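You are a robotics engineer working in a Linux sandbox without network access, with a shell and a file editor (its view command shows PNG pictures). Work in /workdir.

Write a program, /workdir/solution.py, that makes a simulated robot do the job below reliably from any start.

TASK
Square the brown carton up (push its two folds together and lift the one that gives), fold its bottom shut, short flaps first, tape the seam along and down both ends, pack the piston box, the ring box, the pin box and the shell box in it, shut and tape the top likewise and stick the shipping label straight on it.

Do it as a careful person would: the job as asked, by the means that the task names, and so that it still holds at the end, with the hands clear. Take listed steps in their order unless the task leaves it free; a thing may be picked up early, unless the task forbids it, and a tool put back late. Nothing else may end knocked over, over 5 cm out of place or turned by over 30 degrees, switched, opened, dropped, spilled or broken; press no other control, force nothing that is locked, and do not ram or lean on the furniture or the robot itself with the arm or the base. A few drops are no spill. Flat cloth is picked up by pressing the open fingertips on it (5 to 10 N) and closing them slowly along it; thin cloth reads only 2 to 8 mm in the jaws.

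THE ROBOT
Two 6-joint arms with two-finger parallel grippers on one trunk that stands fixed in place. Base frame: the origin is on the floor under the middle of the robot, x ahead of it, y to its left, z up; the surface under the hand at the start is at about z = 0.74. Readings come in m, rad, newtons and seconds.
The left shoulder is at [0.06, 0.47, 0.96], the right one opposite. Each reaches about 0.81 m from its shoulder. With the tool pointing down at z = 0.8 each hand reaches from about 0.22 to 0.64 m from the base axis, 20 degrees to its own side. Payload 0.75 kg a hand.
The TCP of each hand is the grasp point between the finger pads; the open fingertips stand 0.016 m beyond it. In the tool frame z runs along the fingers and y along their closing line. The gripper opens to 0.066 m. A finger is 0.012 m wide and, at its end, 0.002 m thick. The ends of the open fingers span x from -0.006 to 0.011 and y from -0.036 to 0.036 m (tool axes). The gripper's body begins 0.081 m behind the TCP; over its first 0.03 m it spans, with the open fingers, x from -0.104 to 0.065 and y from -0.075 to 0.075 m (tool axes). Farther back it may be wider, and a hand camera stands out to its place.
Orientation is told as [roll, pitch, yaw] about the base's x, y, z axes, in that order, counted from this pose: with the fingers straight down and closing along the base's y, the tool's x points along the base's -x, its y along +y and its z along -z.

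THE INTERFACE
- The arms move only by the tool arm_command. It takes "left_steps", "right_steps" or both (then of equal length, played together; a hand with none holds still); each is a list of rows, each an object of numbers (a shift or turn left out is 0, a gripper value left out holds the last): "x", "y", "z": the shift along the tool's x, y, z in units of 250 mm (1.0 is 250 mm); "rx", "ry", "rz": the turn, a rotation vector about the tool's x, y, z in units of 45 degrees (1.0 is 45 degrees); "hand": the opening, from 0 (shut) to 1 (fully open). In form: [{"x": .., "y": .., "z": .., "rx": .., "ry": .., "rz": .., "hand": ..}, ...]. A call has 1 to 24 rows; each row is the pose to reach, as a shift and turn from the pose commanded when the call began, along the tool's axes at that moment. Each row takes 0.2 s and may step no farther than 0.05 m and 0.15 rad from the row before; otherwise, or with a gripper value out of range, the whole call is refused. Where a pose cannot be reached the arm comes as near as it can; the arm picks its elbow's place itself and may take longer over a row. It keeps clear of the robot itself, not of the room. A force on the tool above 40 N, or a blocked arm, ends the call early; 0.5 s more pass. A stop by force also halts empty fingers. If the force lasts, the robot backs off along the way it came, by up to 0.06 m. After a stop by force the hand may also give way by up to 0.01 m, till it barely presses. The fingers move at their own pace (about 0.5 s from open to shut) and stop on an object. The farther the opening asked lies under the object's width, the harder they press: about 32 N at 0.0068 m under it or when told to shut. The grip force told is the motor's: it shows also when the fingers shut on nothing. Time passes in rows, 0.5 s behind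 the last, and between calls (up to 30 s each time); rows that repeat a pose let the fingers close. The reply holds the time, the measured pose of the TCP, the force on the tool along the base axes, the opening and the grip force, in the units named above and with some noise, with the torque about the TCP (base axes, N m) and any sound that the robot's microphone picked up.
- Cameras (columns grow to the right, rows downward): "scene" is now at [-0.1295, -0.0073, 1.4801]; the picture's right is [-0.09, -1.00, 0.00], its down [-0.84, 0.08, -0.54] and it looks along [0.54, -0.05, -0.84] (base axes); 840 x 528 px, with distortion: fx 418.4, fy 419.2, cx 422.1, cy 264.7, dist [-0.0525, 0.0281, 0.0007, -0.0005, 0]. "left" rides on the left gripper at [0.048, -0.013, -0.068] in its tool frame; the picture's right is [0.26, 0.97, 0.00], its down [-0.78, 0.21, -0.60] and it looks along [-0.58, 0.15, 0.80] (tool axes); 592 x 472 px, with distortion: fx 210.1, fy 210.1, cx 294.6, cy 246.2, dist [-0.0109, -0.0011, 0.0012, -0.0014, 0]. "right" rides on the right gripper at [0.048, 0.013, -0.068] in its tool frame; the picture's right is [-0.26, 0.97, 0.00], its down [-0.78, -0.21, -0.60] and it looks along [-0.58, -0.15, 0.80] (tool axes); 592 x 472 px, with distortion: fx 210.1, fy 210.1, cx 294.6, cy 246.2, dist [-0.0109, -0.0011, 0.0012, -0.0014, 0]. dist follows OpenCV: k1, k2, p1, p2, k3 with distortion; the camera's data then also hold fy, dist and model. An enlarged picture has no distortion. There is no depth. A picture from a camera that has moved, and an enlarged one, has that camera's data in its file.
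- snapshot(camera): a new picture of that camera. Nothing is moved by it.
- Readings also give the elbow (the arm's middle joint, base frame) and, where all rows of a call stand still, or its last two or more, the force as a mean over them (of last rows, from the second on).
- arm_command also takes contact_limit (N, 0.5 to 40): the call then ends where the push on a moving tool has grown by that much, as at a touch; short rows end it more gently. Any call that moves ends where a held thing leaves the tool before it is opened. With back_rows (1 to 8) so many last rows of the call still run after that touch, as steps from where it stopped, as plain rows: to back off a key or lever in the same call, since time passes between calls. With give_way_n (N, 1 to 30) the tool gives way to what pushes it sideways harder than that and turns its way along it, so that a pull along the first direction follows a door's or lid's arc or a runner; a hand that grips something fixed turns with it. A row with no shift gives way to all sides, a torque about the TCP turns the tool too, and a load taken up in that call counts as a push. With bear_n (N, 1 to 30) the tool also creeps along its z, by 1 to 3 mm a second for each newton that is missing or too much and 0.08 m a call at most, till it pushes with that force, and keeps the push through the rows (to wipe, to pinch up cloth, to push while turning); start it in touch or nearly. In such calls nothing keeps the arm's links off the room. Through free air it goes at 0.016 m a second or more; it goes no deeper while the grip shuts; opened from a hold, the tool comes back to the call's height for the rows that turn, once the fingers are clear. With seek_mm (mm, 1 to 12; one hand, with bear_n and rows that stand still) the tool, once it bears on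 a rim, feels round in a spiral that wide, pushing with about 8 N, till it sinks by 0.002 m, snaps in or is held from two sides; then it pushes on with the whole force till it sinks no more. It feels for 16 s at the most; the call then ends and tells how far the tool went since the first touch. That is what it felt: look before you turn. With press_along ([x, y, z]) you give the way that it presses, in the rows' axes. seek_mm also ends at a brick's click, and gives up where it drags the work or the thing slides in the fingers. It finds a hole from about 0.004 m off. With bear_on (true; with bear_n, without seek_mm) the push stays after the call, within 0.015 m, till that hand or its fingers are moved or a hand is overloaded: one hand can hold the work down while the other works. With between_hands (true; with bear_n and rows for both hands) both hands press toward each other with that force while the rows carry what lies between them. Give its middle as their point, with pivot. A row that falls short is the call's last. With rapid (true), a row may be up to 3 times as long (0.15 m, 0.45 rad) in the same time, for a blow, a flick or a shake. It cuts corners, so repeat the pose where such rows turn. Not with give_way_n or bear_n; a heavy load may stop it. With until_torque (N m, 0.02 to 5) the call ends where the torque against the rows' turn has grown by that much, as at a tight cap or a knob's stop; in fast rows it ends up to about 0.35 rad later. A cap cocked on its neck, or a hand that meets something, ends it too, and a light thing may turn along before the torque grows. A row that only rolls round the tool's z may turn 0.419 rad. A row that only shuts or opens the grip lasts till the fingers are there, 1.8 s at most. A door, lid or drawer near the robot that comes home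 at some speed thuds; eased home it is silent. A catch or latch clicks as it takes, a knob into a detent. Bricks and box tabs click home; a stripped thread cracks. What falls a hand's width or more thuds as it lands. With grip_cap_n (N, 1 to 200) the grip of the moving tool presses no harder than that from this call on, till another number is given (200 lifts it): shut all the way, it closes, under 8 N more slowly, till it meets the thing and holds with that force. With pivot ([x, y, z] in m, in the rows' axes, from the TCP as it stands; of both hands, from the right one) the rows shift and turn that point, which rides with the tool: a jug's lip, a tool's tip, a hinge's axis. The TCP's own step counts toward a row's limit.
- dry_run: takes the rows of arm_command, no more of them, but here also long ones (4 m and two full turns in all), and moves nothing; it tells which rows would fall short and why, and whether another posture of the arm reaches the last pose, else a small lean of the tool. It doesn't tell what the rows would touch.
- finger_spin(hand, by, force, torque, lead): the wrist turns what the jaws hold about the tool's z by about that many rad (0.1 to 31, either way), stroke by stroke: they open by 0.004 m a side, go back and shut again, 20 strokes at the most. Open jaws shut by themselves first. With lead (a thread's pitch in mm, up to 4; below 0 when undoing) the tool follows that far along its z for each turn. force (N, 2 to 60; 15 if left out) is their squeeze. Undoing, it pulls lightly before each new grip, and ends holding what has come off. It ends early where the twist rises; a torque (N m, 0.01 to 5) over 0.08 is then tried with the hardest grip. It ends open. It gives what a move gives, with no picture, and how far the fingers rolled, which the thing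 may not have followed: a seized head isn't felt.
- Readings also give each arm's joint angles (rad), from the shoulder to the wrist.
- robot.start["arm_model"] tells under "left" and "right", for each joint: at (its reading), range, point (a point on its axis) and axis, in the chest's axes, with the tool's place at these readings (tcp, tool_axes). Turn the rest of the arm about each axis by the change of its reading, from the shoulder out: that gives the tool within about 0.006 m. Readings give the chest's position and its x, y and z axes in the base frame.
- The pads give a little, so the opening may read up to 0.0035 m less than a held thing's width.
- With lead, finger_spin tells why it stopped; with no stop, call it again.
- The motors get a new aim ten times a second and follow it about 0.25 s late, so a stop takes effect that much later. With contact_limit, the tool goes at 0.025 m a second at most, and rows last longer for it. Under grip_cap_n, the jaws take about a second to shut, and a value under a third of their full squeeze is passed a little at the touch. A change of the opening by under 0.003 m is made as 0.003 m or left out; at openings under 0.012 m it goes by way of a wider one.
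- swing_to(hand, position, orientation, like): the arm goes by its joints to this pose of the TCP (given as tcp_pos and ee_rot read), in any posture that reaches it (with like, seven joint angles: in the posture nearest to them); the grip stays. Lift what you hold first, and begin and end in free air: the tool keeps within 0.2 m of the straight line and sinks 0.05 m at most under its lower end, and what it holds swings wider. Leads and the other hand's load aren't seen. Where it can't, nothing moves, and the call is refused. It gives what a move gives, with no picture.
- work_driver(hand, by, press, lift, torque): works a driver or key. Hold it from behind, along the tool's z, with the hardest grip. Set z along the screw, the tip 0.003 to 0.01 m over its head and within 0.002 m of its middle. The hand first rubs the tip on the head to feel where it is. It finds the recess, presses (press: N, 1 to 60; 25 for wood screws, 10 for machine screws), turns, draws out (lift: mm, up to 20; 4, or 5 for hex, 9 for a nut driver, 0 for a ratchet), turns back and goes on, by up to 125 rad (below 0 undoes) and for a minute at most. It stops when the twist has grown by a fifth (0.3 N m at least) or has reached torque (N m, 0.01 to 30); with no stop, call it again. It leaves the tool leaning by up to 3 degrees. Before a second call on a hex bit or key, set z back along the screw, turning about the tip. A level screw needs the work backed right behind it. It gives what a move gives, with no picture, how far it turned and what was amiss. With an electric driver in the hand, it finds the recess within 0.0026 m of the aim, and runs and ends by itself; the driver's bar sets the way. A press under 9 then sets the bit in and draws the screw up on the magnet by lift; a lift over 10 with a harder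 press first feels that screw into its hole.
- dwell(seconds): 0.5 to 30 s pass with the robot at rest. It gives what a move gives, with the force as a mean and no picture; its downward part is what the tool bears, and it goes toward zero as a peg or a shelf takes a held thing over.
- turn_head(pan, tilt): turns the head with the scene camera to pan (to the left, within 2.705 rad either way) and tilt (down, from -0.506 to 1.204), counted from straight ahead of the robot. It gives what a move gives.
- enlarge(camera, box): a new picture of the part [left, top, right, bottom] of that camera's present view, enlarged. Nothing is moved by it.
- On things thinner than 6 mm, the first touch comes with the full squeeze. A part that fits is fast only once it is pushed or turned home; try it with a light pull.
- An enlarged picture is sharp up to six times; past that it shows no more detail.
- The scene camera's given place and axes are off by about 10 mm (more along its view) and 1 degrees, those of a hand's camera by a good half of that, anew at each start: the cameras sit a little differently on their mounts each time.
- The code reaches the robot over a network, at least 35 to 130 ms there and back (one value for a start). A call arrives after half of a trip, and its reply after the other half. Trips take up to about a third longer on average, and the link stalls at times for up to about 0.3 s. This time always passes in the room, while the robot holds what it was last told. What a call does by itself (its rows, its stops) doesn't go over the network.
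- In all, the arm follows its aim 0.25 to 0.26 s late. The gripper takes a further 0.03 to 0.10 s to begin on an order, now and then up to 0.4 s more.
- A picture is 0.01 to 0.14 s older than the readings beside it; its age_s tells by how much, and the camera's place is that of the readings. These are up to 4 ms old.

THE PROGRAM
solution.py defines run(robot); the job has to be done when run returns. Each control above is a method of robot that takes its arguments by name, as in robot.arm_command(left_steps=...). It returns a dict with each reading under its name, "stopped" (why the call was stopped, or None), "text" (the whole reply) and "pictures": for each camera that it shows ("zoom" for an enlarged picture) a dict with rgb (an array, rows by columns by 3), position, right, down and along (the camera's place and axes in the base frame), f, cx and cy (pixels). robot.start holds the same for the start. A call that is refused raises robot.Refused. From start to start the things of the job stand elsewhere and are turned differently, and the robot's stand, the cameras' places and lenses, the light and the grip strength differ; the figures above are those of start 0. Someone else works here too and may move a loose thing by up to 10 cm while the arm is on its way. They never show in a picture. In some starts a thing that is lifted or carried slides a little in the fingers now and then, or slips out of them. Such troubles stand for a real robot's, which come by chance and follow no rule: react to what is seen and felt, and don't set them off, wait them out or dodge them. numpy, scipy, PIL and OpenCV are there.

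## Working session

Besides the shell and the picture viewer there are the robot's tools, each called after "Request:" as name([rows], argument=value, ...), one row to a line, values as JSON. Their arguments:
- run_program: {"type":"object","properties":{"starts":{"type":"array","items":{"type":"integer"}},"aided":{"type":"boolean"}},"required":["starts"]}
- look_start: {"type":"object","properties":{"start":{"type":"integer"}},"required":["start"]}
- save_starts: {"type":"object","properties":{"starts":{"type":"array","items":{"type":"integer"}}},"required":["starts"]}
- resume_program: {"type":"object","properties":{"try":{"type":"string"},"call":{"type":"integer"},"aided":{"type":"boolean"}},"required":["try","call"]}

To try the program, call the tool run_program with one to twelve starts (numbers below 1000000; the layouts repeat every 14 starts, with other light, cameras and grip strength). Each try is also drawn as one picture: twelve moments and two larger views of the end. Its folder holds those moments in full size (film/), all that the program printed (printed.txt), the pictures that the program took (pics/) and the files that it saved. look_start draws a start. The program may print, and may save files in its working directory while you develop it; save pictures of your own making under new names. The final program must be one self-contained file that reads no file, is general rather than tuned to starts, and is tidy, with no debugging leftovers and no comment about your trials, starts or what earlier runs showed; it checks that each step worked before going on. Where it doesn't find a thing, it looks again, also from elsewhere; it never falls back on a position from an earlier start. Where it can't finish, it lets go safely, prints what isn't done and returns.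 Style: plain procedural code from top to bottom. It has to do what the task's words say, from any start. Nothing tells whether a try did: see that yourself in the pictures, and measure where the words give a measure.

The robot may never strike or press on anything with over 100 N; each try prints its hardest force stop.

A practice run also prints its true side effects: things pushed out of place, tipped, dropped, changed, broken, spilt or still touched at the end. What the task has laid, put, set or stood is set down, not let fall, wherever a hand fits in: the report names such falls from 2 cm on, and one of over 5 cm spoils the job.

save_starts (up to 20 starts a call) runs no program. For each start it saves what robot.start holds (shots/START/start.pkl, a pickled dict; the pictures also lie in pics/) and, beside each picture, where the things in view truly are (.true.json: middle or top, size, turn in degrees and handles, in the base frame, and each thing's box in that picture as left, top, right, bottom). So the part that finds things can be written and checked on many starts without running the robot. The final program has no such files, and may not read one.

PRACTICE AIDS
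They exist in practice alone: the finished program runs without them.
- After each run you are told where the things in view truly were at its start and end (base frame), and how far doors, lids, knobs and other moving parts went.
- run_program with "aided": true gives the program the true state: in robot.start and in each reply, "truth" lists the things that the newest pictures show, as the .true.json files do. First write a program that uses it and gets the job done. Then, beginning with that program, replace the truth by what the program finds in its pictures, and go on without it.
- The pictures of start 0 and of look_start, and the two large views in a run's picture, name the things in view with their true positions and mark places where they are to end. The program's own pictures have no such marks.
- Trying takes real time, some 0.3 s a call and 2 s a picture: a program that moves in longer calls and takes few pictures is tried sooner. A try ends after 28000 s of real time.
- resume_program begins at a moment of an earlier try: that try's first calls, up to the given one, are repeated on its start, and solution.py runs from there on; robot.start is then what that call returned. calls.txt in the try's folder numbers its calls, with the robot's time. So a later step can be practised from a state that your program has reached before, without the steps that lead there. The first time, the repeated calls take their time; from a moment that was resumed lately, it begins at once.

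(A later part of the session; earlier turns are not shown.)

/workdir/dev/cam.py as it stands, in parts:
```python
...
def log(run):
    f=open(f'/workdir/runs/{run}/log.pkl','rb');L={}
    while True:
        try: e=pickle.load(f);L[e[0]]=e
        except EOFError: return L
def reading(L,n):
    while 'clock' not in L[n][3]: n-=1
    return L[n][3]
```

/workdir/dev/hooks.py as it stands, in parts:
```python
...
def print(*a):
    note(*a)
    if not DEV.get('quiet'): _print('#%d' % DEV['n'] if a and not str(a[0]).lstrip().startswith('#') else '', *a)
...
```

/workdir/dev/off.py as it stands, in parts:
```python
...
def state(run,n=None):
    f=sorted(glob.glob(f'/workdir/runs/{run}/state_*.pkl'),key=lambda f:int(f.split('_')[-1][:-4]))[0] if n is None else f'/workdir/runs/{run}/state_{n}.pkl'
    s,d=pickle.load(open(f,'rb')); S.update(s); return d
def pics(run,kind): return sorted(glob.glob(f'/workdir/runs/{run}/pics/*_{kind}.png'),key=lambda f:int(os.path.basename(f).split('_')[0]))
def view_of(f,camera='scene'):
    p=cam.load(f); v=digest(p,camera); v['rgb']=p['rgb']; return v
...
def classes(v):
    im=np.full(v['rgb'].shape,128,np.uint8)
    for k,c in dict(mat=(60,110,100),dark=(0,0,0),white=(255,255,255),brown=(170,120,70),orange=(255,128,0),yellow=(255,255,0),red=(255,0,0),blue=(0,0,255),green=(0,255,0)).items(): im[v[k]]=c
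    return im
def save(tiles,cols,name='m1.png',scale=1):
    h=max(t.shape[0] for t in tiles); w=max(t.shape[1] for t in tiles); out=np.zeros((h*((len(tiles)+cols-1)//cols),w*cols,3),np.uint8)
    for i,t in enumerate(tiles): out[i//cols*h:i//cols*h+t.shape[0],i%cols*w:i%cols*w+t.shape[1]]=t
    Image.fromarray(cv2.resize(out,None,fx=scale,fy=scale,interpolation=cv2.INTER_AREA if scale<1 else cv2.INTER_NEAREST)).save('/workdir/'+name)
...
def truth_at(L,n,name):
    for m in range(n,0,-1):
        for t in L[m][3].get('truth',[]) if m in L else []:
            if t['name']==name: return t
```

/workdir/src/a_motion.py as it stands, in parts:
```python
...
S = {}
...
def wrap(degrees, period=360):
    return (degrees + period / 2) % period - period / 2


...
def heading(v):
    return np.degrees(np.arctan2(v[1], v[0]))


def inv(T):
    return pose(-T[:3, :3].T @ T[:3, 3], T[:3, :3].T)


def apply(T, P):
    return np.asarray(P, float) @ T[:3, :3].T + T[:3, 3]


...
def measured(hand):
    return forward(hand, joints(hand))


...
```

Request:
run_program(starts=[0,1,2,3,4,5,7,8], aided=true)

```text
start 0: the program ran to its end; ended at 1186 s after 702 calls; force stops 0; side effects: none; picture: runs/057_start0/film.png
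truly, at the start (base frame, m): piston box middle [0.46, 0.203, 0.766], turned -112.0 degrees; brown carton inside top [0.4, -0.007, 0.818], turned -109.0 degrees; ring box middle [0.56, 0.199, 0.75], turned 121.0 degrees; pin box middle [0.315, 0.214, 0.752], turned 135.0 degrees; shell box middle [0.469, 0.296, 0.754], turned 52.0 degrees; shipping label middle [0.722, -0.371, 0.815], turned -67.0 degrees; brown carton left bottom flap middle [0.371, 0.035, 0.748], turned to 0.0 degrees (shut 90.0, open 0.0); brown carton back bottom flap middle [0.309, -0.134, 0.751], turned to 0.0 degrees (shut 90.0, open 0.0); brown carton back wall middle [0.393, -0.163, 0.751], turned to 178.0 degrees (shut 90.0, open 0.0); brown carton front bottom flap middle [0.358, 0.008, 0.742], turned to 0.0 degrees (shut 90.0, open 0.0); brown carton left wall middle [0.452, 0.007, 0.748], turned to 2.0 degrees (shut 90.0, open 0.0); brown carton back top flap middle [0.477, -0.192, 0.751], turned to 0.0 degrees (shut 90.0, open 0.0); brown carton front top flap middle [0.526, -0.05, 0.742], turned to 0.0 degrees (shut 90.0, open 0.0); brown carton left top flap middle [0.532, -0.021, 0.748], turned to 0.0 degrees (shut 90.0, open 0.0)
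truly, at the end (base frame, m): brown carton middle [0.46, 0.018, 0.792], turned -91.0 degrees; brown carton inside top [0.383, 0.02, 0.748], turned -91.0 degrees; shipping label middle [0.411, 0.016, 0.845], turned -1.0 degrees
truly, parts that move: brown carton left bottom flap turns from 90 (shut) to 0 (open) degrees: 0 at the start, 0 to 164 on the way, 89.8 at the end; brown carton back bottom flap turns from 90 (shut) to 0 (open) degrees: 0 at the start, 0 to 90.7 on the way, 90 at the end; brown carton back wall turns from 90 (shut) to 0 (open) degrees: 178 at the start, 45 to 178 on the way, 91.1 at the end; brown carton front bottom flap turns from 90 (shut) to 0 (open) degrees: 0 at the start, 0 to 90.9 on the way, 90.1 at the end; brown carton left wall turns from 90 (shut) to 0 (open) degrees: 2 at the start, 2 to 135 on the way, 88.9 at the end; brown carton back top flap turns from 90 (shut) to 0 (open) degrees: 0 at the start, -129.3 to 90.7 on the way, 90.3 at the end; brown carton front top flap turns from 90 (shut) to 0 (open) degrees: 0 at the start, -109.6 to 90.6 on the way, 90.6 at the end; brown carton left top flap turns from 90 (shut) to 0 (open) degrees: 0 at the start, 0 to 163.9 on the way, 95.1 at the end
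#73 calibrate: the carton was moved
#497 pack box: the ring box slipped out
   #566 fold_short_flaps STOPPED: stopped in row 2 (right hand): the held thing left the tool; the commanded pose is now the
#702 The carton is packed, taped and labelled.

start 1: the program ran to its end; ended at 630 s after 507 calls; force stops 0; side effects: none; picture: runs/057_start1/film.png
truly, at the start (base frame, m): brown carton middle [0.426, -0.011, 0.742], turned -74.0 degrees; piston box middle [0.615, -0.059, 0.766], turned -16.0 degrees; brown carton inside top [0.383, -0.023, 0.818], turned -74.0 degrees; ring box middle [0.446, 0.21, 0.75], turned -98.0 degrees; pin box middle [0.312, 0.312, 0.752], turned -36.0 degrees; shell box middle [0.534, 0.199, 0.754], turned 159.0 degrees; shipping label middle [0.625, -0.335, 0.815], turned -85.0 degrees; brown carton back bottom flap middle [0.381, -0.179, 0.751], turned to 0.0 degrees (shut 90.0, open 0.0); brown carton front bottom flap middle [0.341, -0.035, 0.742], turned to 0.0 degrees (shut 90.0, open 0.0); brown carton left wall middle [0.418, 0.018, 0.748], turned to 2.0 degrees (shut 90.0, open 0.0); brown carton back wall middle [0.467, -0.155, 0.751], turned to 178.0 degrees (shut 90.0, open 0.0); brown carton left bottom flap middle [0.336, -0.004, 0.748], turned to 0.0 degrees (shut 90.0, open 0.0); brown carton left top flap middle [0.5, 0.041, 0.748], turned to 0.0 degrees (shut 90.0, open 0.0); brown carton front top flap middle [0.512, 0.013, 0.742], turned to 0.0 degrees (shut 90.0, open 0.0); brown carton back top flap middle [0.552, -0.131, 0.751], turned to 0.0 degrees (shut 90.0, open 0.0); red tape gun middle [0.429, -0.436, 0.769], turned 10.0 degrees
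truly, at the end (base frame, m): piston box middle [0.615, -0.059, 0.766], turned -16.0 degrees; brown carton inside top [0.383, -0.023, 0.818], turned -74.0 degrees; ring box middle [0.476, 0.401, 0.75], turned 124.0 degrees; pin box middle [0.372, 0.398, 0.752], turned -148.0 degrees; shell box middle [0.353, 0.476, 0.754], turned 45.0 degrees; shipping label middle [0.625, -0.335, 0.815], turned -85.0 degrees
truly, parts that move: brown carton back bottom flap turns from 90 (shut) to 0 (open) degrees: 0 at the start, 0 to 0 on the way, 0 at the end; brown carton front bottom flap turns from 90 (shut) to 0 (open) degrees: 0 at the start, 0 to 0 on the way, 0 at the end; brown carton left wall turns from 90 (shut) to 0 (open) degrees: 2 at the start, 2 to 2 on the way, 2 at the end; brown carton back wall turns from 90 (shut) to 0 (open) degrees: 178 at the start, 178 to 178 on the way, 178 at the end; brown carton left bottom flap turns from 90 (shut) to 0 (open) degrees: 0 at the start, 0 to 0 on the way, 0 at the end; brown carton left top flap turns from 90 (shut) to 0 (open) degrees: 0 at the start, 0 to 0 on the way, 0 at the end; brown carton front top flap turns from 90 (shut) to 0 (open) degrees: 0 at the start, 0 to 0 on the way, 0 at the end; brown carton back top flap turns from 90 (shut) to 0 (open) degrees: 0 at the start, 0 to 0 on the way, 0 at the end
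#132 shift box: the grip missed the ring box
#196 shift box: the piston box is no longer where it was
#212 shift box: the piston box is no longer where it was
#228 shift box: the piston box is no longer where it was
#244 shift box: the piston box is no longer where it was
#244 clear bench: shift box failed four times
#283 shift box: the piston box is no longer where it was
#299 shift box: the piston box is no longer where it was
#315 shift box: the piston box is no longer where it was
#331 shift box: the piston box is no longer where it was
#331 clear bench: shift box failed four times
#370 shift box: the piston box is no longer where it was
#386 shift box: the piston box is no longer where it was
#402 shift box: the piston box is no longer where it was
#418 shift box: the piston box is no longer where it was
#418 clear bench: shift box failed four times
#457 shift box: the piston box is no longer where it was
#473 shift box: the piston box is no longer where it was
#489 shift box: the piston box is no longer where it was
#505 shift box: the piston box is no longer where it was
#505 clear bench: shift box failed four times
#505 Not done: make room, square the carton up, stand it on its top, shut and tape the bottom, put the tape gun down, turn the carton over, open its top, pack the piston box, pack the ring box, pack the pin box, pack the shell box, shut and tape the top, put the tape gun back, stick the label on, check the label.

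start 2: the program ran to its end; ended at 1066 s after 631 calls; force stops 0; side effects: none; picture: runs/057_start2/film.png
truly, at the start (base frame, m): brown carton middle [0.452, -0.059, 0.742], turned -87.0 degrees; piston box middle [0.586, 0.145, 0.766], turned -40.0 degrees; brown carton inside top [0.407, -0.062, 0.818], turned -87.0 degrees; ring box middle [0.474, 0.329, 0.75], turned 111.0 degrees; pin box middle [0.656, 0.251, 0.752], turned -97.0 degrees; shell box middle [0.321, 0.18, 0.754], turned 159.0 degrees; shipping label middle [0.696, -0.315, 0.815], turned -117.0 degrees; brown carton front bottom flap middle [0.363, -0.064, 0.742], turned to 0.0 degrees (shut 90.0, open 0.0); brown carton left bottom flap middle [0.365, -0.034, 0.748], turned to 0.0 degrees (shut 90.0, open 0.0); brown carton back bottom flap middle [0.372, -0.214, 0.751], turned to 0.0 degrees (shut 90.0, open 0.0); brown carton left wall middle [0.45, -0.029, 0.748], turned to 2.0 degrees (shut 90.0, open 0.0); brown carton back wall middle [0.46, -0.209, 0.751], turned to 178.0 degrees (shut 90.0, open 0.0); brown carton left top flap middle [0.535, -0.024, 0.748], turned to 0.0 degrees (shut 90.0, open 0.0); brown carton front top flap middle [0.54, -0.054, 0.742], turned to 0.0 degrees (shut 90.0, open 0.0); brown carton back top flap middle [0.549, -0.203, 0.751], turned to 0.0 degrees (shut 90.0, open 0.0)
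truly, at the end (base frame, m): brown carton middle [0.46, 0.011, 0.792], turned -92.0 degrees; brown carton inside top [0.383, 0.014, 0.748], turned -92.0 degrees; shipping label middle [0.413, 0.009, 0.845], turned -2.0 degrees
truly, parts that move: brown carton front bottom flap turns from 90 (shut) to 0 (open) degrees: 0 at the start, 0 to 91 on the way, 90.1 at the end; brown carton left bottom flap turns from 90 (shut) to 0 (open) degrees: 0 at the start, 0 to 164.7 on the way, 89.7 at the end; brown carton back bottom flap turns from 90 (shut) to 0 (open) degrees: 0 at the start, 0 to 90.7 on the way, 90 at the end; brown carton left wall turns from 90 (shut) to 0 (open) degrees: 2 at the start, 2 to 135 on the way, 89 at the end; brown carton back wall turns from 90 (shut) to 0 (open) degrees: 178 at the start, 45 to 178 on the way, 91 at the end; brown carton left top flap turns from 90 (shut) to 0 (open) degrees: 0 at the start, 0 to 164.3 on the way, 95 at the end; brown carton front top flap turns from 90 (shut) to 0 (open) degrees: 0 at the start, -114 to 90.6 on the way, 90.6 at the end; brown carton back top flap turns from 90 (shut) to 0 (open) degrees: 0 at the start, -127.6 to 90.7 on the way, 90.3 at the end
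#93 shift box: the shell box is no longer where it was
#631 The carton is packed, taped and labelled.

start 3: the program ran to its end; ended at 797 s after 497 calls; force stops 0; side effects: none; picture: runs/057_start3/film.png
truly, at the start (base frame, m): brown carton middle [0.331, -0.148, 0.742], turned -105.0 degrees; piston box middle [0.435, 0.152, 0.766], turned 135.0 degrees; brown carton inside top [0.288, -0.136, 0.818], turned -105.0 degrees; ring box middle [0.569, -0.17, 0.75], turned 78.0 degrees; pin box middle [0.333, 0.093, 0.752], turned 121.0 degrees; shell box middle [0.428, 0.054, 0.754], turned 77.0 degrees; shipping label middle [0.586, -0.512, 0.815], turned -116.0 degrees; brown carton left wall middle [0.339, -0.119, 0.748], turned to 2.0 degrees (shut 90.0, open 0.0); brown carton left bottom flap middle [0.257, -0.097, 0.748], turned to 0.0 degrees (shut 90.0, open 0.0); brown carton left top flap middle [0.421, -0.141, 0.748], turned to 0.0 degrees (shut 90.0, open 0.0); brown carton back top flap middle [0.379, -0.316, 0.751], turned to 0.0 degrees (shut 90.0, open 0.0); brown carton back wall middle [0.293, -0.293, 0.751], turned to 178.0 degrees (shut 90.0, open 0.0); brown carton front bottom flap middle [0.246, -0.125, 0.742], turned to 0.0 degrees (shut 90.0, open 0.0); brown carton front top flap middle [0.417, -0.171, 0.742], turned to 0.0 degrees (shut 90.0, open 0.0); brown carton back bottom flap middle [0.207, -0.27, 0.751], turned to 0.0 degrees (shut 90.0, open 0.0); red tape gun middle [0.329, -0.636, 0.769], turned 10.0 degrees
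truly, at the end (base frame, m): brown carton middle [0.456, 0.017, 0.792], turned -90.0 degrees; piston box middle [0.339, 0.016, 0.77], turned 89.0 degrees; brown carton inside top [0.38, 0.017, 0.748], turned -90.0 degrees; ring box middle [0.413, -0.023, 0.761], turned -91.0 degrees; pin box middle [0.36, 0.309, 0.752], turned 9.0 degrees; shell box middle [0.275, 0.237, 0.754], turned 177.0 degrees; shipping label middle [0.586, -0.512, 0.815], turned -116.0 degrees; brown carton left top flap middle [0.38, 0.123, 0.877], turned to -0.0 degrees (shut 90.0, open 0.0); brown carton right top flap middle [0.379, -0.09, 0.877], turned to 0.1 degrees (shut 90.0, open 0.0); brown carton left wall middle [0.38, 0.123, 0.792], turned to 89.2 degrees (shut 90.0, open 0.0)
truly, parts that move: brown carton left wall turns from 90 (shut) to 0 (open) degrees: 2 at the start, 2 to 135 on the way, 89.2 at the end; brown carton left bottom flap turns from 90 (shut) to 0 (open) degrees: 0 at the start, 0 to 164 on the way, 95.8 at the end; brown carton left top flap turns from 90 (shut) to 0 (open) degrees: 0 at the start, 0 to 0 on the way, -0 at the end; brown carton back top flap turns from 90 (shut) to 0 (open) degrees: 0 at the start, -125.2 to 1.3 on the way, -71.4 at the end; brown carton back wall turns from 90 (shut) to 0 (open) degrees: 178 at the start, 45 to 178 on the way, 90.8 at the end; brown carton front bottom flap turns from 90 (shut) to 0 (open) degrees: 0 at the start, 0 to 91 on the way, 90.6 at the end; brown carton front top flap turns from 90 (shut) to 0 (open) degrees: 0 at the start, -111.4 to 6.6 on the way, -63.2 at the end; brown carton back bottom flap turns from 90 (shut) to 0 (open) degrees: 0 at the start, 0 to 90.9 on the way, 90.5 at the end
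#466 pack box: the grip missed the pin box
#477 pack box: the pin box was turned
#486 pack box: the pin box is no longer where it was
#495 pack box: the pin box is no longer where it was
#495 Not done: pack the pin box, pack the shell box, shut and tape the top, put the tape gun back, stick the label on, check the label.

start 4: the program ran to its end; ended at 1428 s after 814 calls; force stops 0; side effects: none; picture: runs/057_start4/film.png
truly, at the start (base frame, m): piston box middle [0.585, 0.245, 0.766], turned -147.0 degrees; brown carton inside top [0.384, -0.11, 0.818], turned -78.0 degrees; ring box middle [0.627, 0.119, 0.75], turned -127.0 degrees; pin box middle [0.369, 0.069, 0.752], turned -178.0 degrees; shell box middle [0.465, 0.111, 0.754], turned 144.0 degrees; shipping label middle [0.711, -0.368, 0.815], turned -115.0 degrees; brown carton left bottom flap middle [0.339, -0.089, 0.748], turned to 0.0 degrees (shut 90.0, open 0.0); brown carton front bottom flap middle [0.341, -0.119, 0.742], turned to 0.0 degrees (shut 90.0, open 0.0); brown carton left wall middle [0.422, -0.071, 0.748], turned to 2.0 degrees (shut 90.0, open 0.0); brown carton back bottom flap middle [0.373, -0.266, 0.751], turned to 0.0 degrees (shut 90.0, open 0.0); brown carton back wall middle [0.46, -0.247, 0.751], turned to 178.0 degrees (shut 90.0, open 0.0); brown carton left top flap middle [0.505, -0.053, 0.748], turned to 0.0 degrees (shut 90.0, open 0.0); brown carton front top flap middle [0.515, -0.082, 0.742], turned to 0.0 degrees (shut 90.0, open 0.0); brown carton back top flap middle [0.546, -0.228, 0.751], turned to 0.0 degrees (shut 90.0, open 0.0)
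truly, at the end (base frame, m): brown carton middle [0.453, 0.016, 0.792], turned -92.0 degrees; brown carton inside top [0.376, 0.019, 0.748], turned -92.0 degrees; shipping label middle [0.402, 0.011, 0.845], turned -2.0 degrees
truly, parts that move: brown carton left bottom flap turns from 90 (shut) to 0 (open) degrees: 0 at the start, 0 to 163.6 on the way, 89.7 at the end; brown carton front bottom flap turns from 90 (shut) to 0 (open) degrees: 0 at the start, 0 to 90.6 on the way, 90.1 at the end; brown carton left wall turns from 90 (shut) to 0 (open) degrees: 2 at the start, 2 to 135 on the way, 87.8 at the end; brown carton back bottom flap turns from 90 (shut) to 0 (open) degrees: 0 at the start, 0 to 90.5 on the way, 90 at the end; brown carton back wall turns from 90 (shut) to 0 (open) degrees: 178 at the start, 45 to 178 on the way, 92.2 at the end; brown carton left top flap turns from 90 (shut) to 0 (open) degrees: 0 at the start, 0 to 166.5 on the way, 94.9 at the end; brown carton front top flap turns from 90 (shut) to 0 (open) degrees: 0 at the start, -108.7 to 90.5 on the way, 90.5 at the end; brown carton back top flap turns from 90 (shut) to 0 (open) degrees: 0 at the start, -126.1 to 90.5 on the way, 90 at the end
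   #186 fold_short_flaps STOPPED: stopped in row 1 (right hand): the held thing left the tool; the commanded pose is now the
#426 pack box: the grip missed the pin box
#560 shut and tape: the tape does not run all along the seam and down both ends
#624 shut and tape: the tape does not run all along the seam and down both ends
#688 shut and tape: the tape does not run all along the seam and down both ends
#814 The carton is packed, taped and labelled.

start 5: the program ran to its end; ended at 798 s after 486 calls; force stops 0; side effects: none; picture: runs/057_start5/film.png
truly, at the start (base frame, m): brown carton middle [0.355, -0.126, 0.742], turned -3.0 degrees; piston box middle [0.435, 0.069, 0.766], turned 34.0 degrees; brown carton inside top [0.353, -0.171, 0.818], turned -3.0 degrees; ring box middle [0.483, 0.176, 0.75], turned -130.0 degrees; pin box middle [0.305, 0.125, 0.752], turned 166.0 degrees; shell box middle [0.463, 0.294, 0.754], turned -140.0 degrees; shipping label middle [0.649, -0.426, 0.815], turned -104.0 degrees; brown carton back bottom flap middle [0.501, -0.222, 0.751], turned to 0.0 degrees (shut 90.0, open 0.0); brown carton front bottom flap middle [0.351, -0.215, 0.742], turned to 0.0 degrees (shut 90.0, open 0.0); brown carton left bottom flap middle [0.321, -0.209, 0.748], turned to 0.0 degrees (shut 90.0, open 0.0); brown carton left top flap middle [0.329, -0.04, 0.748], turned to 0.0 degrees (shut 90.0, open 0.0); brown carton back wall middle [0.505, -0.133, 0.751], turned to 178.0 degrees (shut 90.0, open 0.0); brown carton front top flap middle [0.359, -0.037, 0.742], turned to 0.0 degrees (shut 90.0, open 0.0); brown carton left wall middle [0.325, -0.125, 0.748], turned to 2.0 degrees (shut 90.0, open 0.0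); brown carton back top flap middle [0.509, -0.044, 0.751], turned to 0.0 degrees (shut 90.0, open 0.0); red tape gun middle [0.429, -0.536, 0.769], turned 10.0 degrees
truly, at the end (base frame, m): brown carton middle [0.453, 0.021, 0.792], turned -92.0 degrees; piston box middle [0.337, 0.022, 0.77], turned -2.0 degrees; brown carton inside top [0.376, 0.023, 0.748], turned -92.0 degrees; ring box middle [0.411, -0.018, 0.759], turned 87.0 degrees; pin box middle [0.366, 0.399, 0.752], turned 33.0 degrees; shell box middle [0.465, 0.379, 0.754], turned 33.0 degrees; shipping label middle [0.649, -0.426, 0.815], turned -104.0 degrees; brown carton left top flap middle [0.379, 0.128, 0.877], turned to 0.2 degrees (shut 90.0, open 0.0); brown carton right top flap middle [0.373, -0.085, 0.877], turned to 0.0 degrees (shut 90.0, open 0.0); brown carton left wall middle [0.379, 0.128, 0.792], turned to 88.6 degrees (shut 90.0, open 0.0)
truly, parts that move: brown carton back bottom flap turns from 90 (shut) to 0 (open) degrees: 0 at the start, 0 to 90.5 on the way, 90.3 at the end; brown carton front bottom flap turns from 90 (shut) to 0 (open) degrees: 0 at the start, 0 to 90.7 on the way, 90.4 at the end; brown carton left bottom flap turns from 90 (shut) to 0 (open) degrees: 0 at the start, 0 to 163.3 on the way, 93.1 at the end; brown carton left top flap turns from 90 (shut) to 0 (open) degrees: 0 at the start, 0 to 0.4 on the way, 0.2 at the end; brown carton back wall turns from 90 (shut) to 0 (open) degrees: 178 at the start, 45 to 178 on the way, 91.4 at the end; brown carton front top flap turns from 90 (shut) to 0 (open) degrees: 0 at the start, -107.4 to 7.5 on the way, -61 at the end; brown carton left wall turns from 90 (shut) to 0 (open) degrees: 2 at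 the start, 2 to 135 on the way, 88.6 at the end; brown carton back top flap turns from 90 (shut) to 0 (open) degrees: 0 at the start, -127.3 to 1.2 on the way, -73 at the end
   #105 put_box STOPPED: stopped in row 5 (left hand): the force on the tool changed by as much as was asked; the c
#173 shift box: the piston box is no longer where it was
   #263 fold_short_flaps STOPPED: stopped in row 2 (left hand): the held thing left the tool; the commanded pose is now the 
#457 pack box: the pin box is no longer where it was
#466 pack box: the pin box is no longer where it was
#475 pack box: the pin box is no longer where it was
#484 pack box: the pin box is no longer where it was
#484 Not done: pack the pin box, pack the shell box, shut and tape the top, put the tape gun back, stick the label on, check the label.

start 7: the program ran to its end; ended at 788 s after 499 calls; force stops 0; side effects: none; picture: runs/057_start7/film.png
truly, at the start (base frame, m): brown carton middle [0.416, 0.003, 0.742], turned -96.0 degrees; piston box middle [0.391, 0.206, 0.766], turned 149.0 degrees; brown carton inside top [0.372, 0.008, 0.818], turned -96.0 degrees; ring box middle [0.613, 0.277, 0.75], turned -69.0 degrees; pin box middle [0.354, 0.316, 0.752], turned 163.0 degrees; shell box middle [0.503, 0.163, 0.754], turned -22.0 degrees; shipping label middle [0.714, -0.285, 0.815], turned -88.0 degrees; brown carton back bottom flap middle [0.311, -0.136, 0.751], turned to 0.0 degrees (shut 90.0, open 0.0); brown carton back wall middle [0.399, -0.146, 0.751], turned to 178.0 degrees (shut 90.0, open 0.0); brown carton front bottom flap middle [0.328, 0.013, 0.742], turned to 0.0 degrees (shut 90.0, open 0.0); brown carton left bottom flap middle [0.335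, 0.043, 0.748], turned to 0.0 degrees (shut 90.0, open 0.0); brown carton left wall middle [0.42, 0.033, 0.748], turned to 2.0 degrees (shut 90.0, open 0.0); brown carton back top flap middle [0.488, -0.156, 0.751], turned to 0.0 degrees (shut 90.0, open 0.0); brown carton front top flap middle [0.505, -0.007, 0.742], turned to 0.0 degrees (shut 90.0, open 0.0); brown carton left top flap middle [0.504, 0.023, 0.748], turned to 0.0 degrees (shut 90.0, open 0.0); red tape gun middle [0.429, -0.436, 0.769], turned 10.0 degrees
truly, at the end (base frame, m): brown carton middle [0.45, 0.026, 0.792], turned -90.0 degrees; piston box middle [0.329, 0.019, 0.77], turned 180.0 degrees; brown carton inside top [0.373, 0.025, 0.748], turned -90.0 degrees; ring box middle [0.411, -0.018, 0.758], turned -89.0 degrees; pin box middle [0.381, 0.051, 0.759], turned -86.0 degrees; shell box middle [0.343, 0.48, 0.754], turned -133.0 degrees; shipping label middle [0.714, -0.285, 0.815], turned -88.0 degrees; brown carton left top flap middle [0.372, 0.13, 0.877], turned to -0.0 degrees (shut 90.0, open 0.0); red tape gun middle [0.428, -0.441, 0.769], turned 6.0 degrees; brown carton right top flap middle [0.374, -0.084, 0.877], turned to 0.3 degrees (shut 90.0, open 0.0)
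truly, parts that move: brown carton back bottom flap turns from 90 (shut) to 0 (open) degrees: 0 at the start, 0 to 90.6 on the way, 90.3 at the end; brown carton back wall turns from 90 (shut) to 0 (open) degrees: 178 at the start, 45 to 178 on the way, 91.8 at the end; brown carton front bottom flap turns from 90 (shut) to 0 (open) degrees: 0 at the start, 0 to 90.7 on the way, 90.4 at the end; brown carton left bottom flap turns from 90 (shut) to 0 (open) degrees: 0 at the start, 0 to 162.4 on the way, 90.1 at the end; brown carton left wall turns from 90 (shut) to 0 (open) degrees: 2 at the start, 2 to 135 on the way, 88.2 at the end; brown carton back top flap turns from 90 (shut) to 0 (open) degrees: 0 at the start, -127.1 to 1.3 on the way, -72.8 at the end; brown carton front top flap turns from 90 (shut) to 0 (open) degrees: 0 at the start, -115.4 to 5.8 on the way, -65.7 at the end; brown carton left top flap turns from 90 (shut) to 0 (open) degrees: 0 at the start, 0 to 0 on the way, -0 at the end
   #225 fold_short_flaps STOPPED: stopped in row 2 (right hand): the held thing left the tool; the commanded pose is now the
#419 pack box: the ring box slipped out
#433 pack box: the pin box is no longer where it was
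#458 pack box: the pin box slipped out
#480 pack box: the pin box is not in sight
#499 pack box: the pin box is not in sight
#499 Not done: pack the pin box, pack the shell box, shut and tape the top, put the tape gun back, stick the label on, check the label.

start 8: the program ran to its end; ended at 447 s after 311 calls; force stops 0; side effects: none; picture: runs/057_start8/film.png
truly, at the start (base frame, m): brown carton middle [0.416, -0.106, 0.742], turned -83.0 degrees; piston box middle [0.634, -0.082, 0.766], turned 2.0 degrees; brown carton inside top [0.372, -0.111, 0.818], turned -83.0 degrees; ring box middle [0.333, 0.078, 0.75], turned -26.0 degrees; pin box middle [0.419, 0.105, 0.752], turned -49.0 degrees; shell box middle [0.456, 0.272, 0.754], turned 23.0 degrees; shipping label middle [0.611, -0.372, 0.815], turned -108.0 degrees; brown carton back wall middle [0.435, -0.255, 0.751], turned to 178.0 degrees (shut 90.0, open 0.0); brown carton left bottom flap middle [0.328, -0.087, 0.748], turned to 0.0 degrees (shut 90.0, open 0.0); brown carton left wall middle [0.412, -0.076, 0.748], turned to 2.0 degrees (shut 90.0, open 0.0); brown carton back top flap middle [0.523, -0.243, 0.751], turned to 0.0 degrees (shut 90.0, open 0.0); brown carton back bottom flap middle [0.346, -0.266, 0.751], turned to 0.0 degrees (shut 90.0, open 0.0); brown carton front bottom flap middle [0.328, -0.117, 0.742], turned to 0.0 degrees (shut 90.0, open 0.0); brown carton left top flap middle [0.496, -0.065, 0.748], turned to 0.0 degrees (shut 90.0, open 0.0); label feeder middle [0.636, -0.379, 0.777], turned -108.0 degrees; red tape gun middle [0.429, -0.536, 0.769], turned 10.0 degrees
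truly, at the end (base frame, m): brown carton middle [0.416, -0.106, 0.742], turned -83.0 degrees; piston box middle [0.634, -0.082, 0.766], turned 2.0 degrees; brown carton inside top [0.372, -0.111, 0.818], turned -83.0 degrees; ring box middle [0.472, 0.383, 0.75], turned -146.0 degrees; pin box middle [0.512, 0.304, 0.752], turned -155.0 degrees; shell box middle [0.375, 0.402, 0.754], turned -148.0 degrees; shipping label middle [0.611, -0.372, 0.815], turned -108.0 degrees
truly, parts that move: brown carton back wall turns from 90 (shut) to 0 (open) degrees: 178 at the start, 178 to 178 on the way, 178 at the end; brown carton left bottom flap turns from 90 (shut) to 0 (open) degrees: 0 at the start, 0 to 0 on the way, 0 at the end; brown carton left wall turns from 90 (shut) to 0 (open) degrees: 2 at the start, 2 to 2 on the way, 2 at the end; brown carton back top flap turns from 90 (shut) to 0 (open) degrees: 0 at the start, 0 to 0 on the way, 0 at the end; brown carton back bottom flap turns from 90 (shut) to 0 (open) degrees: 0 at the start, 0 to 0 on the way, 0 at the end; brown carton front bottom flap turns from 90 (shut) to 0 (open) degrees: 0 at the start, 0 to 0 on the way, 0 at the end; brown carton left top flap turns from 90 (shut) to 0 (open) degrees: 0 at the start, 0 to 0 on the way, 0 at the end; brown carton front top flap turns from 90 (shut) to 0 (open) degrees: 0 at the start, 0 to 0 on the way, 0 at the end
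#162 shift box: the piston box is no longer where it was
#169 shift box: the piston box is no longer where it was
#176 shift box: the piston box is no longer where it was
#183 shift box: the piston box is no longer where it was
#183 clear bench: shift box failed four times
#204 shift box: the piston box is no longer where it was
#211 shift box: the piston box is no longer where it was
#218 shift box: the piston box is no longer where it was
#225 shift box: the piston box is no longer where it was
#225 clear bench: shift box failed four times
#246 shift box: the piston box is no longer where it was
#253 shift box: the piston box is no longer where it was
#260 shift box: the piston box is no longer where it was
#267 shift box: the piston box is no longer where it was
#267 clear bench: shift box failed four times
#288 shift box: the piston box is no longer where it was
#295 shift box: the piston box is no longer where it was
#302 shift box: the piston box is no longer where it was
#309 shift box: the piston box is no longer where it was
#309 clear bench: shift box failed four times
#309 Not done: make room, square the carton up, stand it on its top, shut and tape the bottom, put the tape gun down, turn the carton over, open its top, pack the piston box, pack the ring box, pack the pin box, pack the shell box, shut and tape the top, put the tape gun back, stick the label on, check the label.
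```

```bash
cd /workdir; ls runs/057_start8/pics | wc -l; ls runs/057_start8/pics | head -12 | tr '\n' ' '; cat dev/cam.py | head -40; python3 - <<'E'
import sys; sys.path.insert(0,'/workdir/dev')
import cam,glob,os
L=cam.log('057_start8')
for k in ('scene','left','right'):
    print(k,len([n for n in L if L[n][1]=='snapshot' and L[n][2]['camera']==k]),len(glob.glob(f'/workdir/runs/057_start8/pics/*_{k}.png')))
print([ (n,L[n][1],L[n][2].get('camera')) for n in sorted(L) if L[n][1] in('snapshot','enlarge')][:12])
E
```

```text
298
000_left.json 000_left.png 000_right.json 000_right.png 000_scene.json 000_scene.png 006_scene.json 006_scene.png 007_scene.json 007_scene.png 008_zoom.json 008_zoom.png import json,numpy as np,cv2
from PIL import Image
def load(path):
    path=path.replace('.png','')
    p=json.load(open(path+'.json'))
    p={k:(np.array(v) if isinstance(v,list) else v) for k,v in p.items()}
    p['rgb']=np.array(Image.open(path+'.png').convert('RGB'))
    return p
def KD(p):
    return np.array([[p['f'],0,p['cx']],[0,p.get('fy',p['f']),p['cy']],[0,0,1.]]),np.array(p.get('dist',np.zeros(5)),float)
def RC(p):
    R=np.c_[p['right'],p['down'],p['along']];u,_,vt=np.linalg.svd(R);return u@vt
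def proj(p,P):
    K,D=KD(p);P=np.asarray(P,float);c=(P.reshape(-1,3)-p['position'])@RC(p)
    x=c[:,0]/c[:,2];y=c[:,1]/c[:,2];r2=x*x+y*y;k=1+D[0]*r2+D[1]*r2*r2
    xd=x*k+2*D[2]*x*y+D[3]*(r2+2*x*x);yd=y*k+D[2]*(r2+2*y*y)+2*D[3]*x*y
    return np.c_[K[0,0]*xd+K[0,2],K[1,1]*yd+K[1,2]].reshape(P.shape[:-1]+(2,))
def ray(p,uv):
    K,D=KD(p);q=cv2.undistortPoints(np.array(uv,float).reshape(-1,1,2),K,D).reshape(-1,2)
    d=np.c_[q,np.ones(len(q))]@RC(p).T;return d/np.linalg.norm(d,axis=1)[:,None]
def onz(p,uv,z):
    d=ray(p,uv);return p['position']+d*((z-p['position'][2])/d[:,2])[:,None]
def ortho(p,z,x0,x1,y0,y1,res=0.0005,grid=0.02):
    X,Y=np.meshgrid(np.arange(x1,x0,-res),np.arange(y1,y0,-res),indexing='ij')
    uv=proj(p,np.dstack([X,Y,np.full_like(X,z)])).astype(np.float32)
    im=cv2.remap(p['rgb'],uv[...,0],uv[...,1],cv2.INTER_CUBIC)
    if grid:
        for x in np.arange(np.ceil(x0/grid)*grid,x1,grid):
            r=int((x1-x)/res);im[r:r+1,::3]=(255,255,0);cv2.putText(im,'%.2f'%x,(0,r),0,0.35,(255,255,0))
        for y in np.arange(np.ceil(y0/grid)*grid,y1,grid):
            c=int((y1-y)/res);im[::3,c:c+1]=(255,255,0);cv2.putText(im,'%.2f'%y,(c,10),0,0.35,(255,255,0))
    return im
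import pickle
def log(run):
    f=open(f'/workdir/runs/{run}/log.pkl','rb');L={}
    while True:
        try: e=pickle.load(f);L[e[0]]=e
        except EOFError: return L
def reading(L,n):
    while 'clock' not in L[n][3]: n-=1
scene 55 56
left 14 15
right 24 25
[(5, 'snapshot', 'scene'), (6, 'snapshot', 'scene'), (7, 'enlarge', 'scene'), (10, 'snapshot', 'left'), (13, 'snapshot', 'left'), (16, 'snapshot', 'left'), (20, 'snapshot', 'left'), (23, 'snapshot', 'left'), (27, 'snapshot', 'left'), (30, 'snapshot', 'left'), (34, 'snapshot', 'left'), (38, 'snapshot', 'right')]
```

```bash
cd /workdir && cat >> dev/off.py <<'E'
def pic(run,n):
    return glob.glob(f'/workdir/runs/{run}/pics/{n+1:03d}_*.png')[0]
def view_at(run,n,L=None):
    L=L or cam.log(run); _,name,args,r,st=L[n]; S.update(st); S['now']=cam.reading(L,n) if 'clock' not in r else r
    if isinstance(S['now'],tuple): S['now']=S['now'][3]
    return view_of(pic(run,n),args['camera'])
E
tail -3 dev/cam.py; cat > /tmp/q.py <<'E'
exec(open('/workdir/dev/off.py').read())
tiles=[]
for run,n in (('057_start1',196),('057_start8',162),('057_start5',457),('057_start3',486),('057_start7',433),('057_start2',93)):
    state(run); v=view_at(run,n); tiles.append(v['rgb'][20:400,90:510]); tiles.append(classes(v)[20:400,90:510])
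save(tiles,4,scale=0.9)
E
python3 /tmp/q.py && echo ok
```

```text
def reading(L,n):
    while 'clock' not in L[n][3]: n-=1
    return L[n][3]Traceback (most recent call last):
  File "/tmp/q.py", line 4, in <module>
    state(run); v=view_at(run,n); tiles.append(v['rgb'][20:400,90:510]); tiles.append(classes(v)[20:400,90:510])
                  ~~~~~~~^^^^^^^
  File "<string>", line 44, in view_at
  File "<string>", line 40, in pic
IndexError: list index out of range
```

```bash
cd /workdir && ls runs/057_start1/pics | grep png | tr '\n' ' ' | cut -c1-900; echo; sed -n 1,14p runs/057_start1/calls.txt; python3 - <<'E'
import sys; sys.path.insert(0,'/workdir/dev')
import cam,glob,os
L=cam.log('057_start1')
print([ (n,L[n][1][0],L[n][2].get('camera')) for n in sorted(L) if L[n][1] in('snapshot','enlarge')][:45])
E
```

```text
000_left.png 000_right.png 000_scene.png 005_scene.png 006_scene.png 007_zoom.png 010_left.png 015_left.png 020_left.png 024_left.png 029_left.png 037_left.png 041_left.png 046_left.png 052_right.png 057_right.png 061_right.png 064_right.png 069_right.png 074_right.png 078_right.png 083_right.png 086_scene.png 087_zoom.png 088_scene.png 089_zoom.png 090_scene.png 091_scene.png 092_zoom.png 093_scene.png 094_zoom.png 095_scene.png 097_scene.png 100_scene.png 106_left.png 107_zoom.png 109_scene.png 110_zoom.png 111_scene.png 112_zoom.png 113_scene.png 114_zoom.png 115_scene.png 116_zoom.png 117_scene.png 118_zoom.png 123_left.png 125_left.png 142_scene.png 143_zoom.png 144_scene.png 145_zoom.png 148_left.png 150_left.png 158_scene.png 159_zoom.png 162_left.png 164_left.png 181_scene.png 182_zoom.png 183_scene.png 184_zoom.png 187_left.png 189_left.png 208_scene.png 209_zoom.png 210_scene.p

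1 1.1 s turn_head
2 1.9 s swing_to
3 2.6 s swing_to
4 4.6 s arm_command
5 4.7 s snapshot
6 4.8 s snapshot
7 4.9 s enlarge
8 7.9 s arm_command
9 8.9 s dwell
10 8.9 s snapshot
11 14.4 s arm_command
12 17.3 s arm_command
13 18.4 s dwell
14 18.4 s snapshot
[(5, 's', 'scene'), (6, 's', 'scene'), (7, 'e', 'scene'), (10, 's', 'left'), (14, 's', 'left'), (18, 's', 'left'), (21, 's', 'left'), (25, 's', 'left'), (30, 's', 'left'), (33, 's', 'left'), (37, 's', 'left'), (41, 's', 'right'), (45, 's', 'right'), (48, 's', 'right'), (51, 's', 'right'), (55, 's', 'right'), (59, 's', 'right'), (62, 's', 'right'), (66, 's', 'right'), (68, 's', 'scene'), (69, 'e', 'scene'), (70, 's', 'scene'), (71, 'e', 'scene'), (72, 's', 'scene'), (73, 's', 'scene'), (74, 'e', 'scene'), (75, 's', 'scene'), (76, 'e', 'scene'), (77, 's', 'scene'), (79, 's', 'scene'), (82, 's', 'scene'), (87, 's', 'left'), (88, 'e', 'left'), (90, 's', 'scene'), (91, 'e', 'scene'), (92, 's', 'scene'), (93, 'e', 'scene'), (94, 's', 'scene'), (95, 'e', 'scene'), (96, 's', 'scene'), (97, 'e', 'scene'), (98, 's', 'scene'), (99, 'e', 'scene'), (103, 's', 'left'), (105, 's', 'left')]
```

```bash
cd /workdir && python3 - <<'E'
s=open('dev/off.py').read()
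s=s[:s.index('def pic(run,n):')]+'''_LOGS={}
def log_of(run):
    if run not in _LOGS: _LOGS.clear(); _LOGS[run]=cam.log(run)
    return _LOGS[run]
def pic(run,n):
    L=log_of(run); calls=[m for m in sorted(L) if L[m][1] in ('snapshot','enlarge')]
    return [f for f in pics(run,'*') if not os.path.basename(f).startswith('000')][-len(calls):][calls.index(n)]
def view_at(run,n):
    L=log_of(run); _,name,args,r,st=L[n]; S.update(st); S['now']=cam.reading(L,n)
    return view_of(pic(run,n),args['camera'])
'''
open('dev/off.py','w').write(s)
E
python3 /tmp/q.py && echo ok
```

```text
ok
```

View /workdir/m1.png

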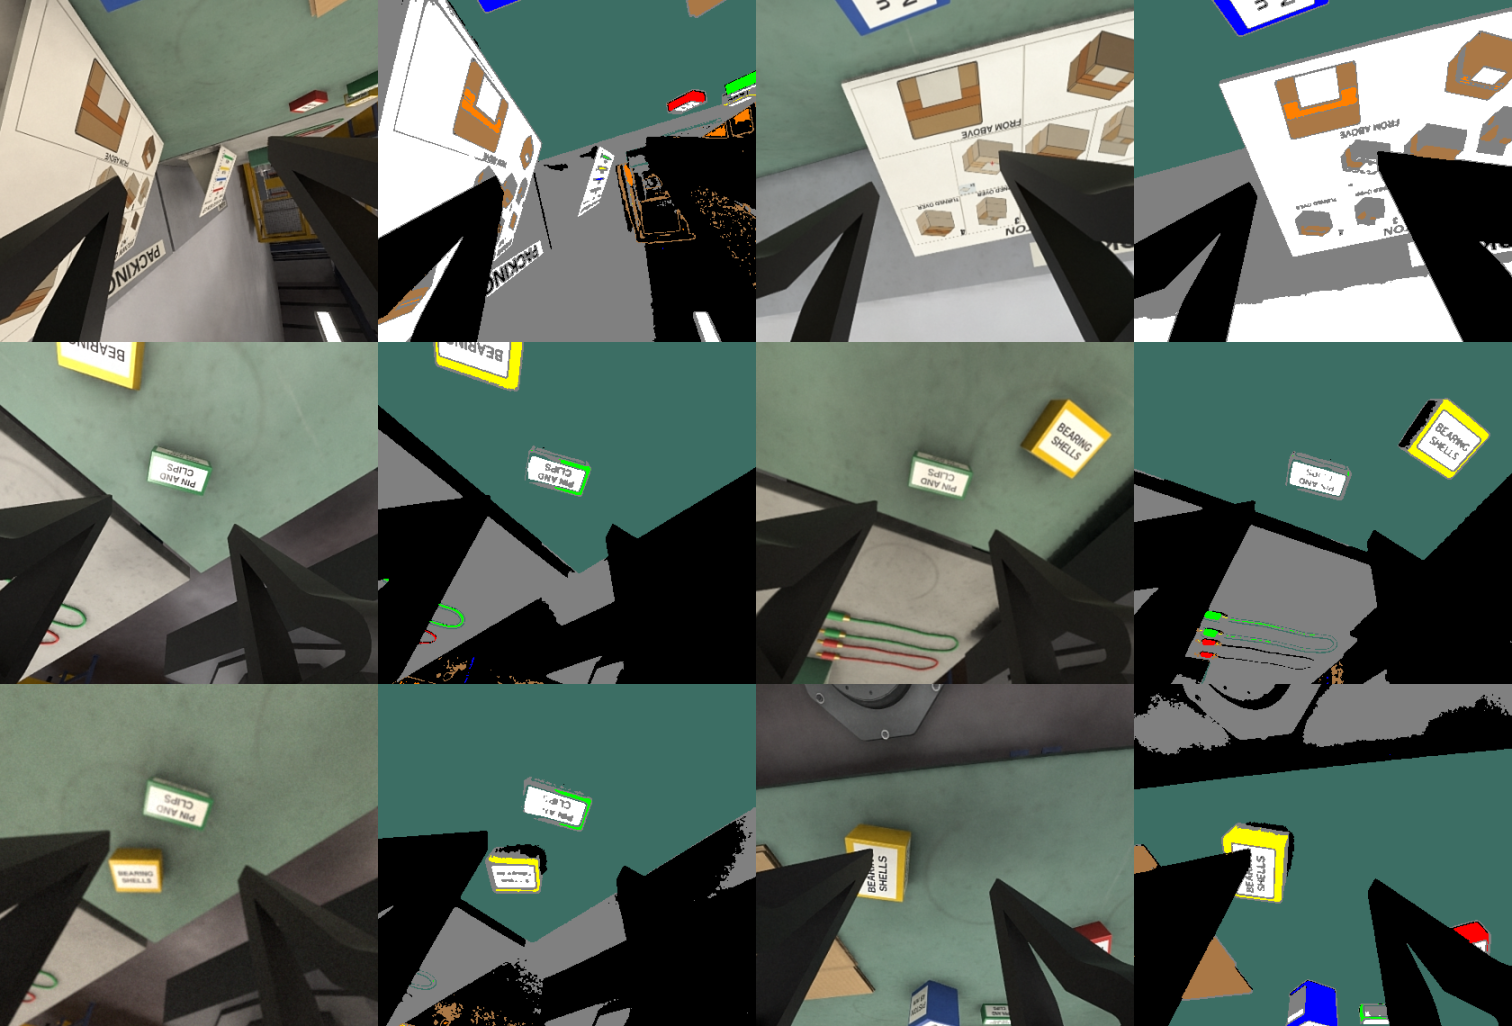

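```bash
cd /workdir && cat > /tmp/q.py <<'E'
exec(open('/workdir/dev/off.py').read())
for run,a,b,name in (('057_start1',120,132,'ring box'),('057_start3',458,466,'pin box'),('057_start4',419,426,'pin box'),('057_start0',486,498,'ring box'),('057_start7',408,420,'ring box'),('057_start7',446,459,'pin box')):
    L=log_of(run); print(run,name)
    for n in range(a,b+1):
        _,nm,args,r,st=L[n]; S.update(st); S['now']=cam.reading(L,n); t=truth_at(L,n,name)
        if nm=='enlarge': continue
        h='left' if 'left_steps' in args or args.get('camera')=='left' else 'right' if 'right_steps' in args or args.get('camera')=='right' else None
        if h is None: continue
        M=measured(h); print(' ',n,nm[:4],h[0],'box-tcp(tool)',np.round(apply(inv(M),t['centre'])*1000).astype(int),'o%.0f'%(S['now'][h+'_opening']*1000),'dyaw %.0f'%wrap(heading(M[:3,1])-t['yaw'],90),t.get('tilt') or '', 'STOP' if r.get('stopped') else '') if nm=='snapshot' or n>=b-2 else None
E
python3 /tmp/q.py
```

```text
057_start1 ring box
  126 snap l box-tcp(tool) [ -1   3 114] o66 dyaw -0  
  128 snap l box-tcp(tool) [ 4 -7 59] o66 dyaw -0  
  130 arm_ l box-tcp(tool) [ 32 -66  13] o66 dyaw -8  
  131 arm_ l box-tcp(tool) [ 31 -66  11] o0 dyaw -8  
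  132 arm_ l box-tcp(tool) [ 32 -68  11] o66 dyaw -8  
057_start3 pin box
  460 snap l box-tcp(tool) [  6   2 115] o66 dyaw -0  
  462 snap l box-tcp(tool) [ 7 -7 60] o66 dyaw -8  
  464 arm_ l box-tcp(tool) [ 23 -88  14] o66 dyaw -3  
  465 arm_ l box-tcp(tool) [ 24 -89  13] o0 dyaw -3  
  466 arm_ l box-tcp(tool) [ 24 -88  13] o66 dyaw -3  
057_start4 pin box
  419 snap l box-tcp(tool) [  5   3 116] o66 dyaw 1  
  421 snap l box-tcp(tool) [-2 17 61] o66 dyaw 1  
  424 arm_ l box-tcp(tool) [-33  73  13] o66 dyaw -1  
  425 arm_ l box-tcp(tool) [-32  72  12] o0 dyaw -1  
  426 arm_ l box-tcp(tool) [-32  72  12] o66 dyaw -1  
057_start0 ring box
  496 arm_ l box-tcp(tool) [ 17  11 134] o63 dyaw 1 3 
  497 snap l box-tcp(tool) [ 17  11 134] o63 dyaw 1 3 
  498 arm_ l box-tcp(tool) [ 26  20 216] o63 dyaw 1 3 
057_start7 ring box
  418 arm_ l box-tcp(tool) [ 13  12 140] o63 dyaw -1  
  419 snap l box-tcp(tool) [ 13  12 140] o63 dyaw -1  
  420 arm_ l box-tcp(tool) [ 20  23 222] o63 dyaw -1  
057_start7 pin box
  457 arm_ l box-tcp(tool) [  1   2 139] o63 dyaw -4 7 
  458 snap l box-tcp(tool) [  1   2 139] o63 dyaw -4 7 
  459 arm_ l box-tcp(tool) [  0  -1 222] o63 dyaw -4 7 
```

```bash
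cd /workdir && cat > /tmp/q.py <<'E'
exec(open('/workdir/dev/off.py').read())
tiles=[]
for run,n in (('057_start0',497),('057_start7',419),('057_start7',458)):
    state(run); v=view_at(run,n); tiles.append(v['rgb'][0:330,130:470]); tiles.append(classes(v)[0:330,130:470])
for run,n in (('057_start1',128),('057_start3',462)):
    state(run); v=view_at(run,n); tiles.append(cv2.resize(v['rgb'][110:275,200:370],None,fx=2,fy=2,interpolation=cv2.INTER_CUBIC))
save(tiles,4,scale=1)
E
python3 /tmp/q.py && echo ok
```

```text
ok
```

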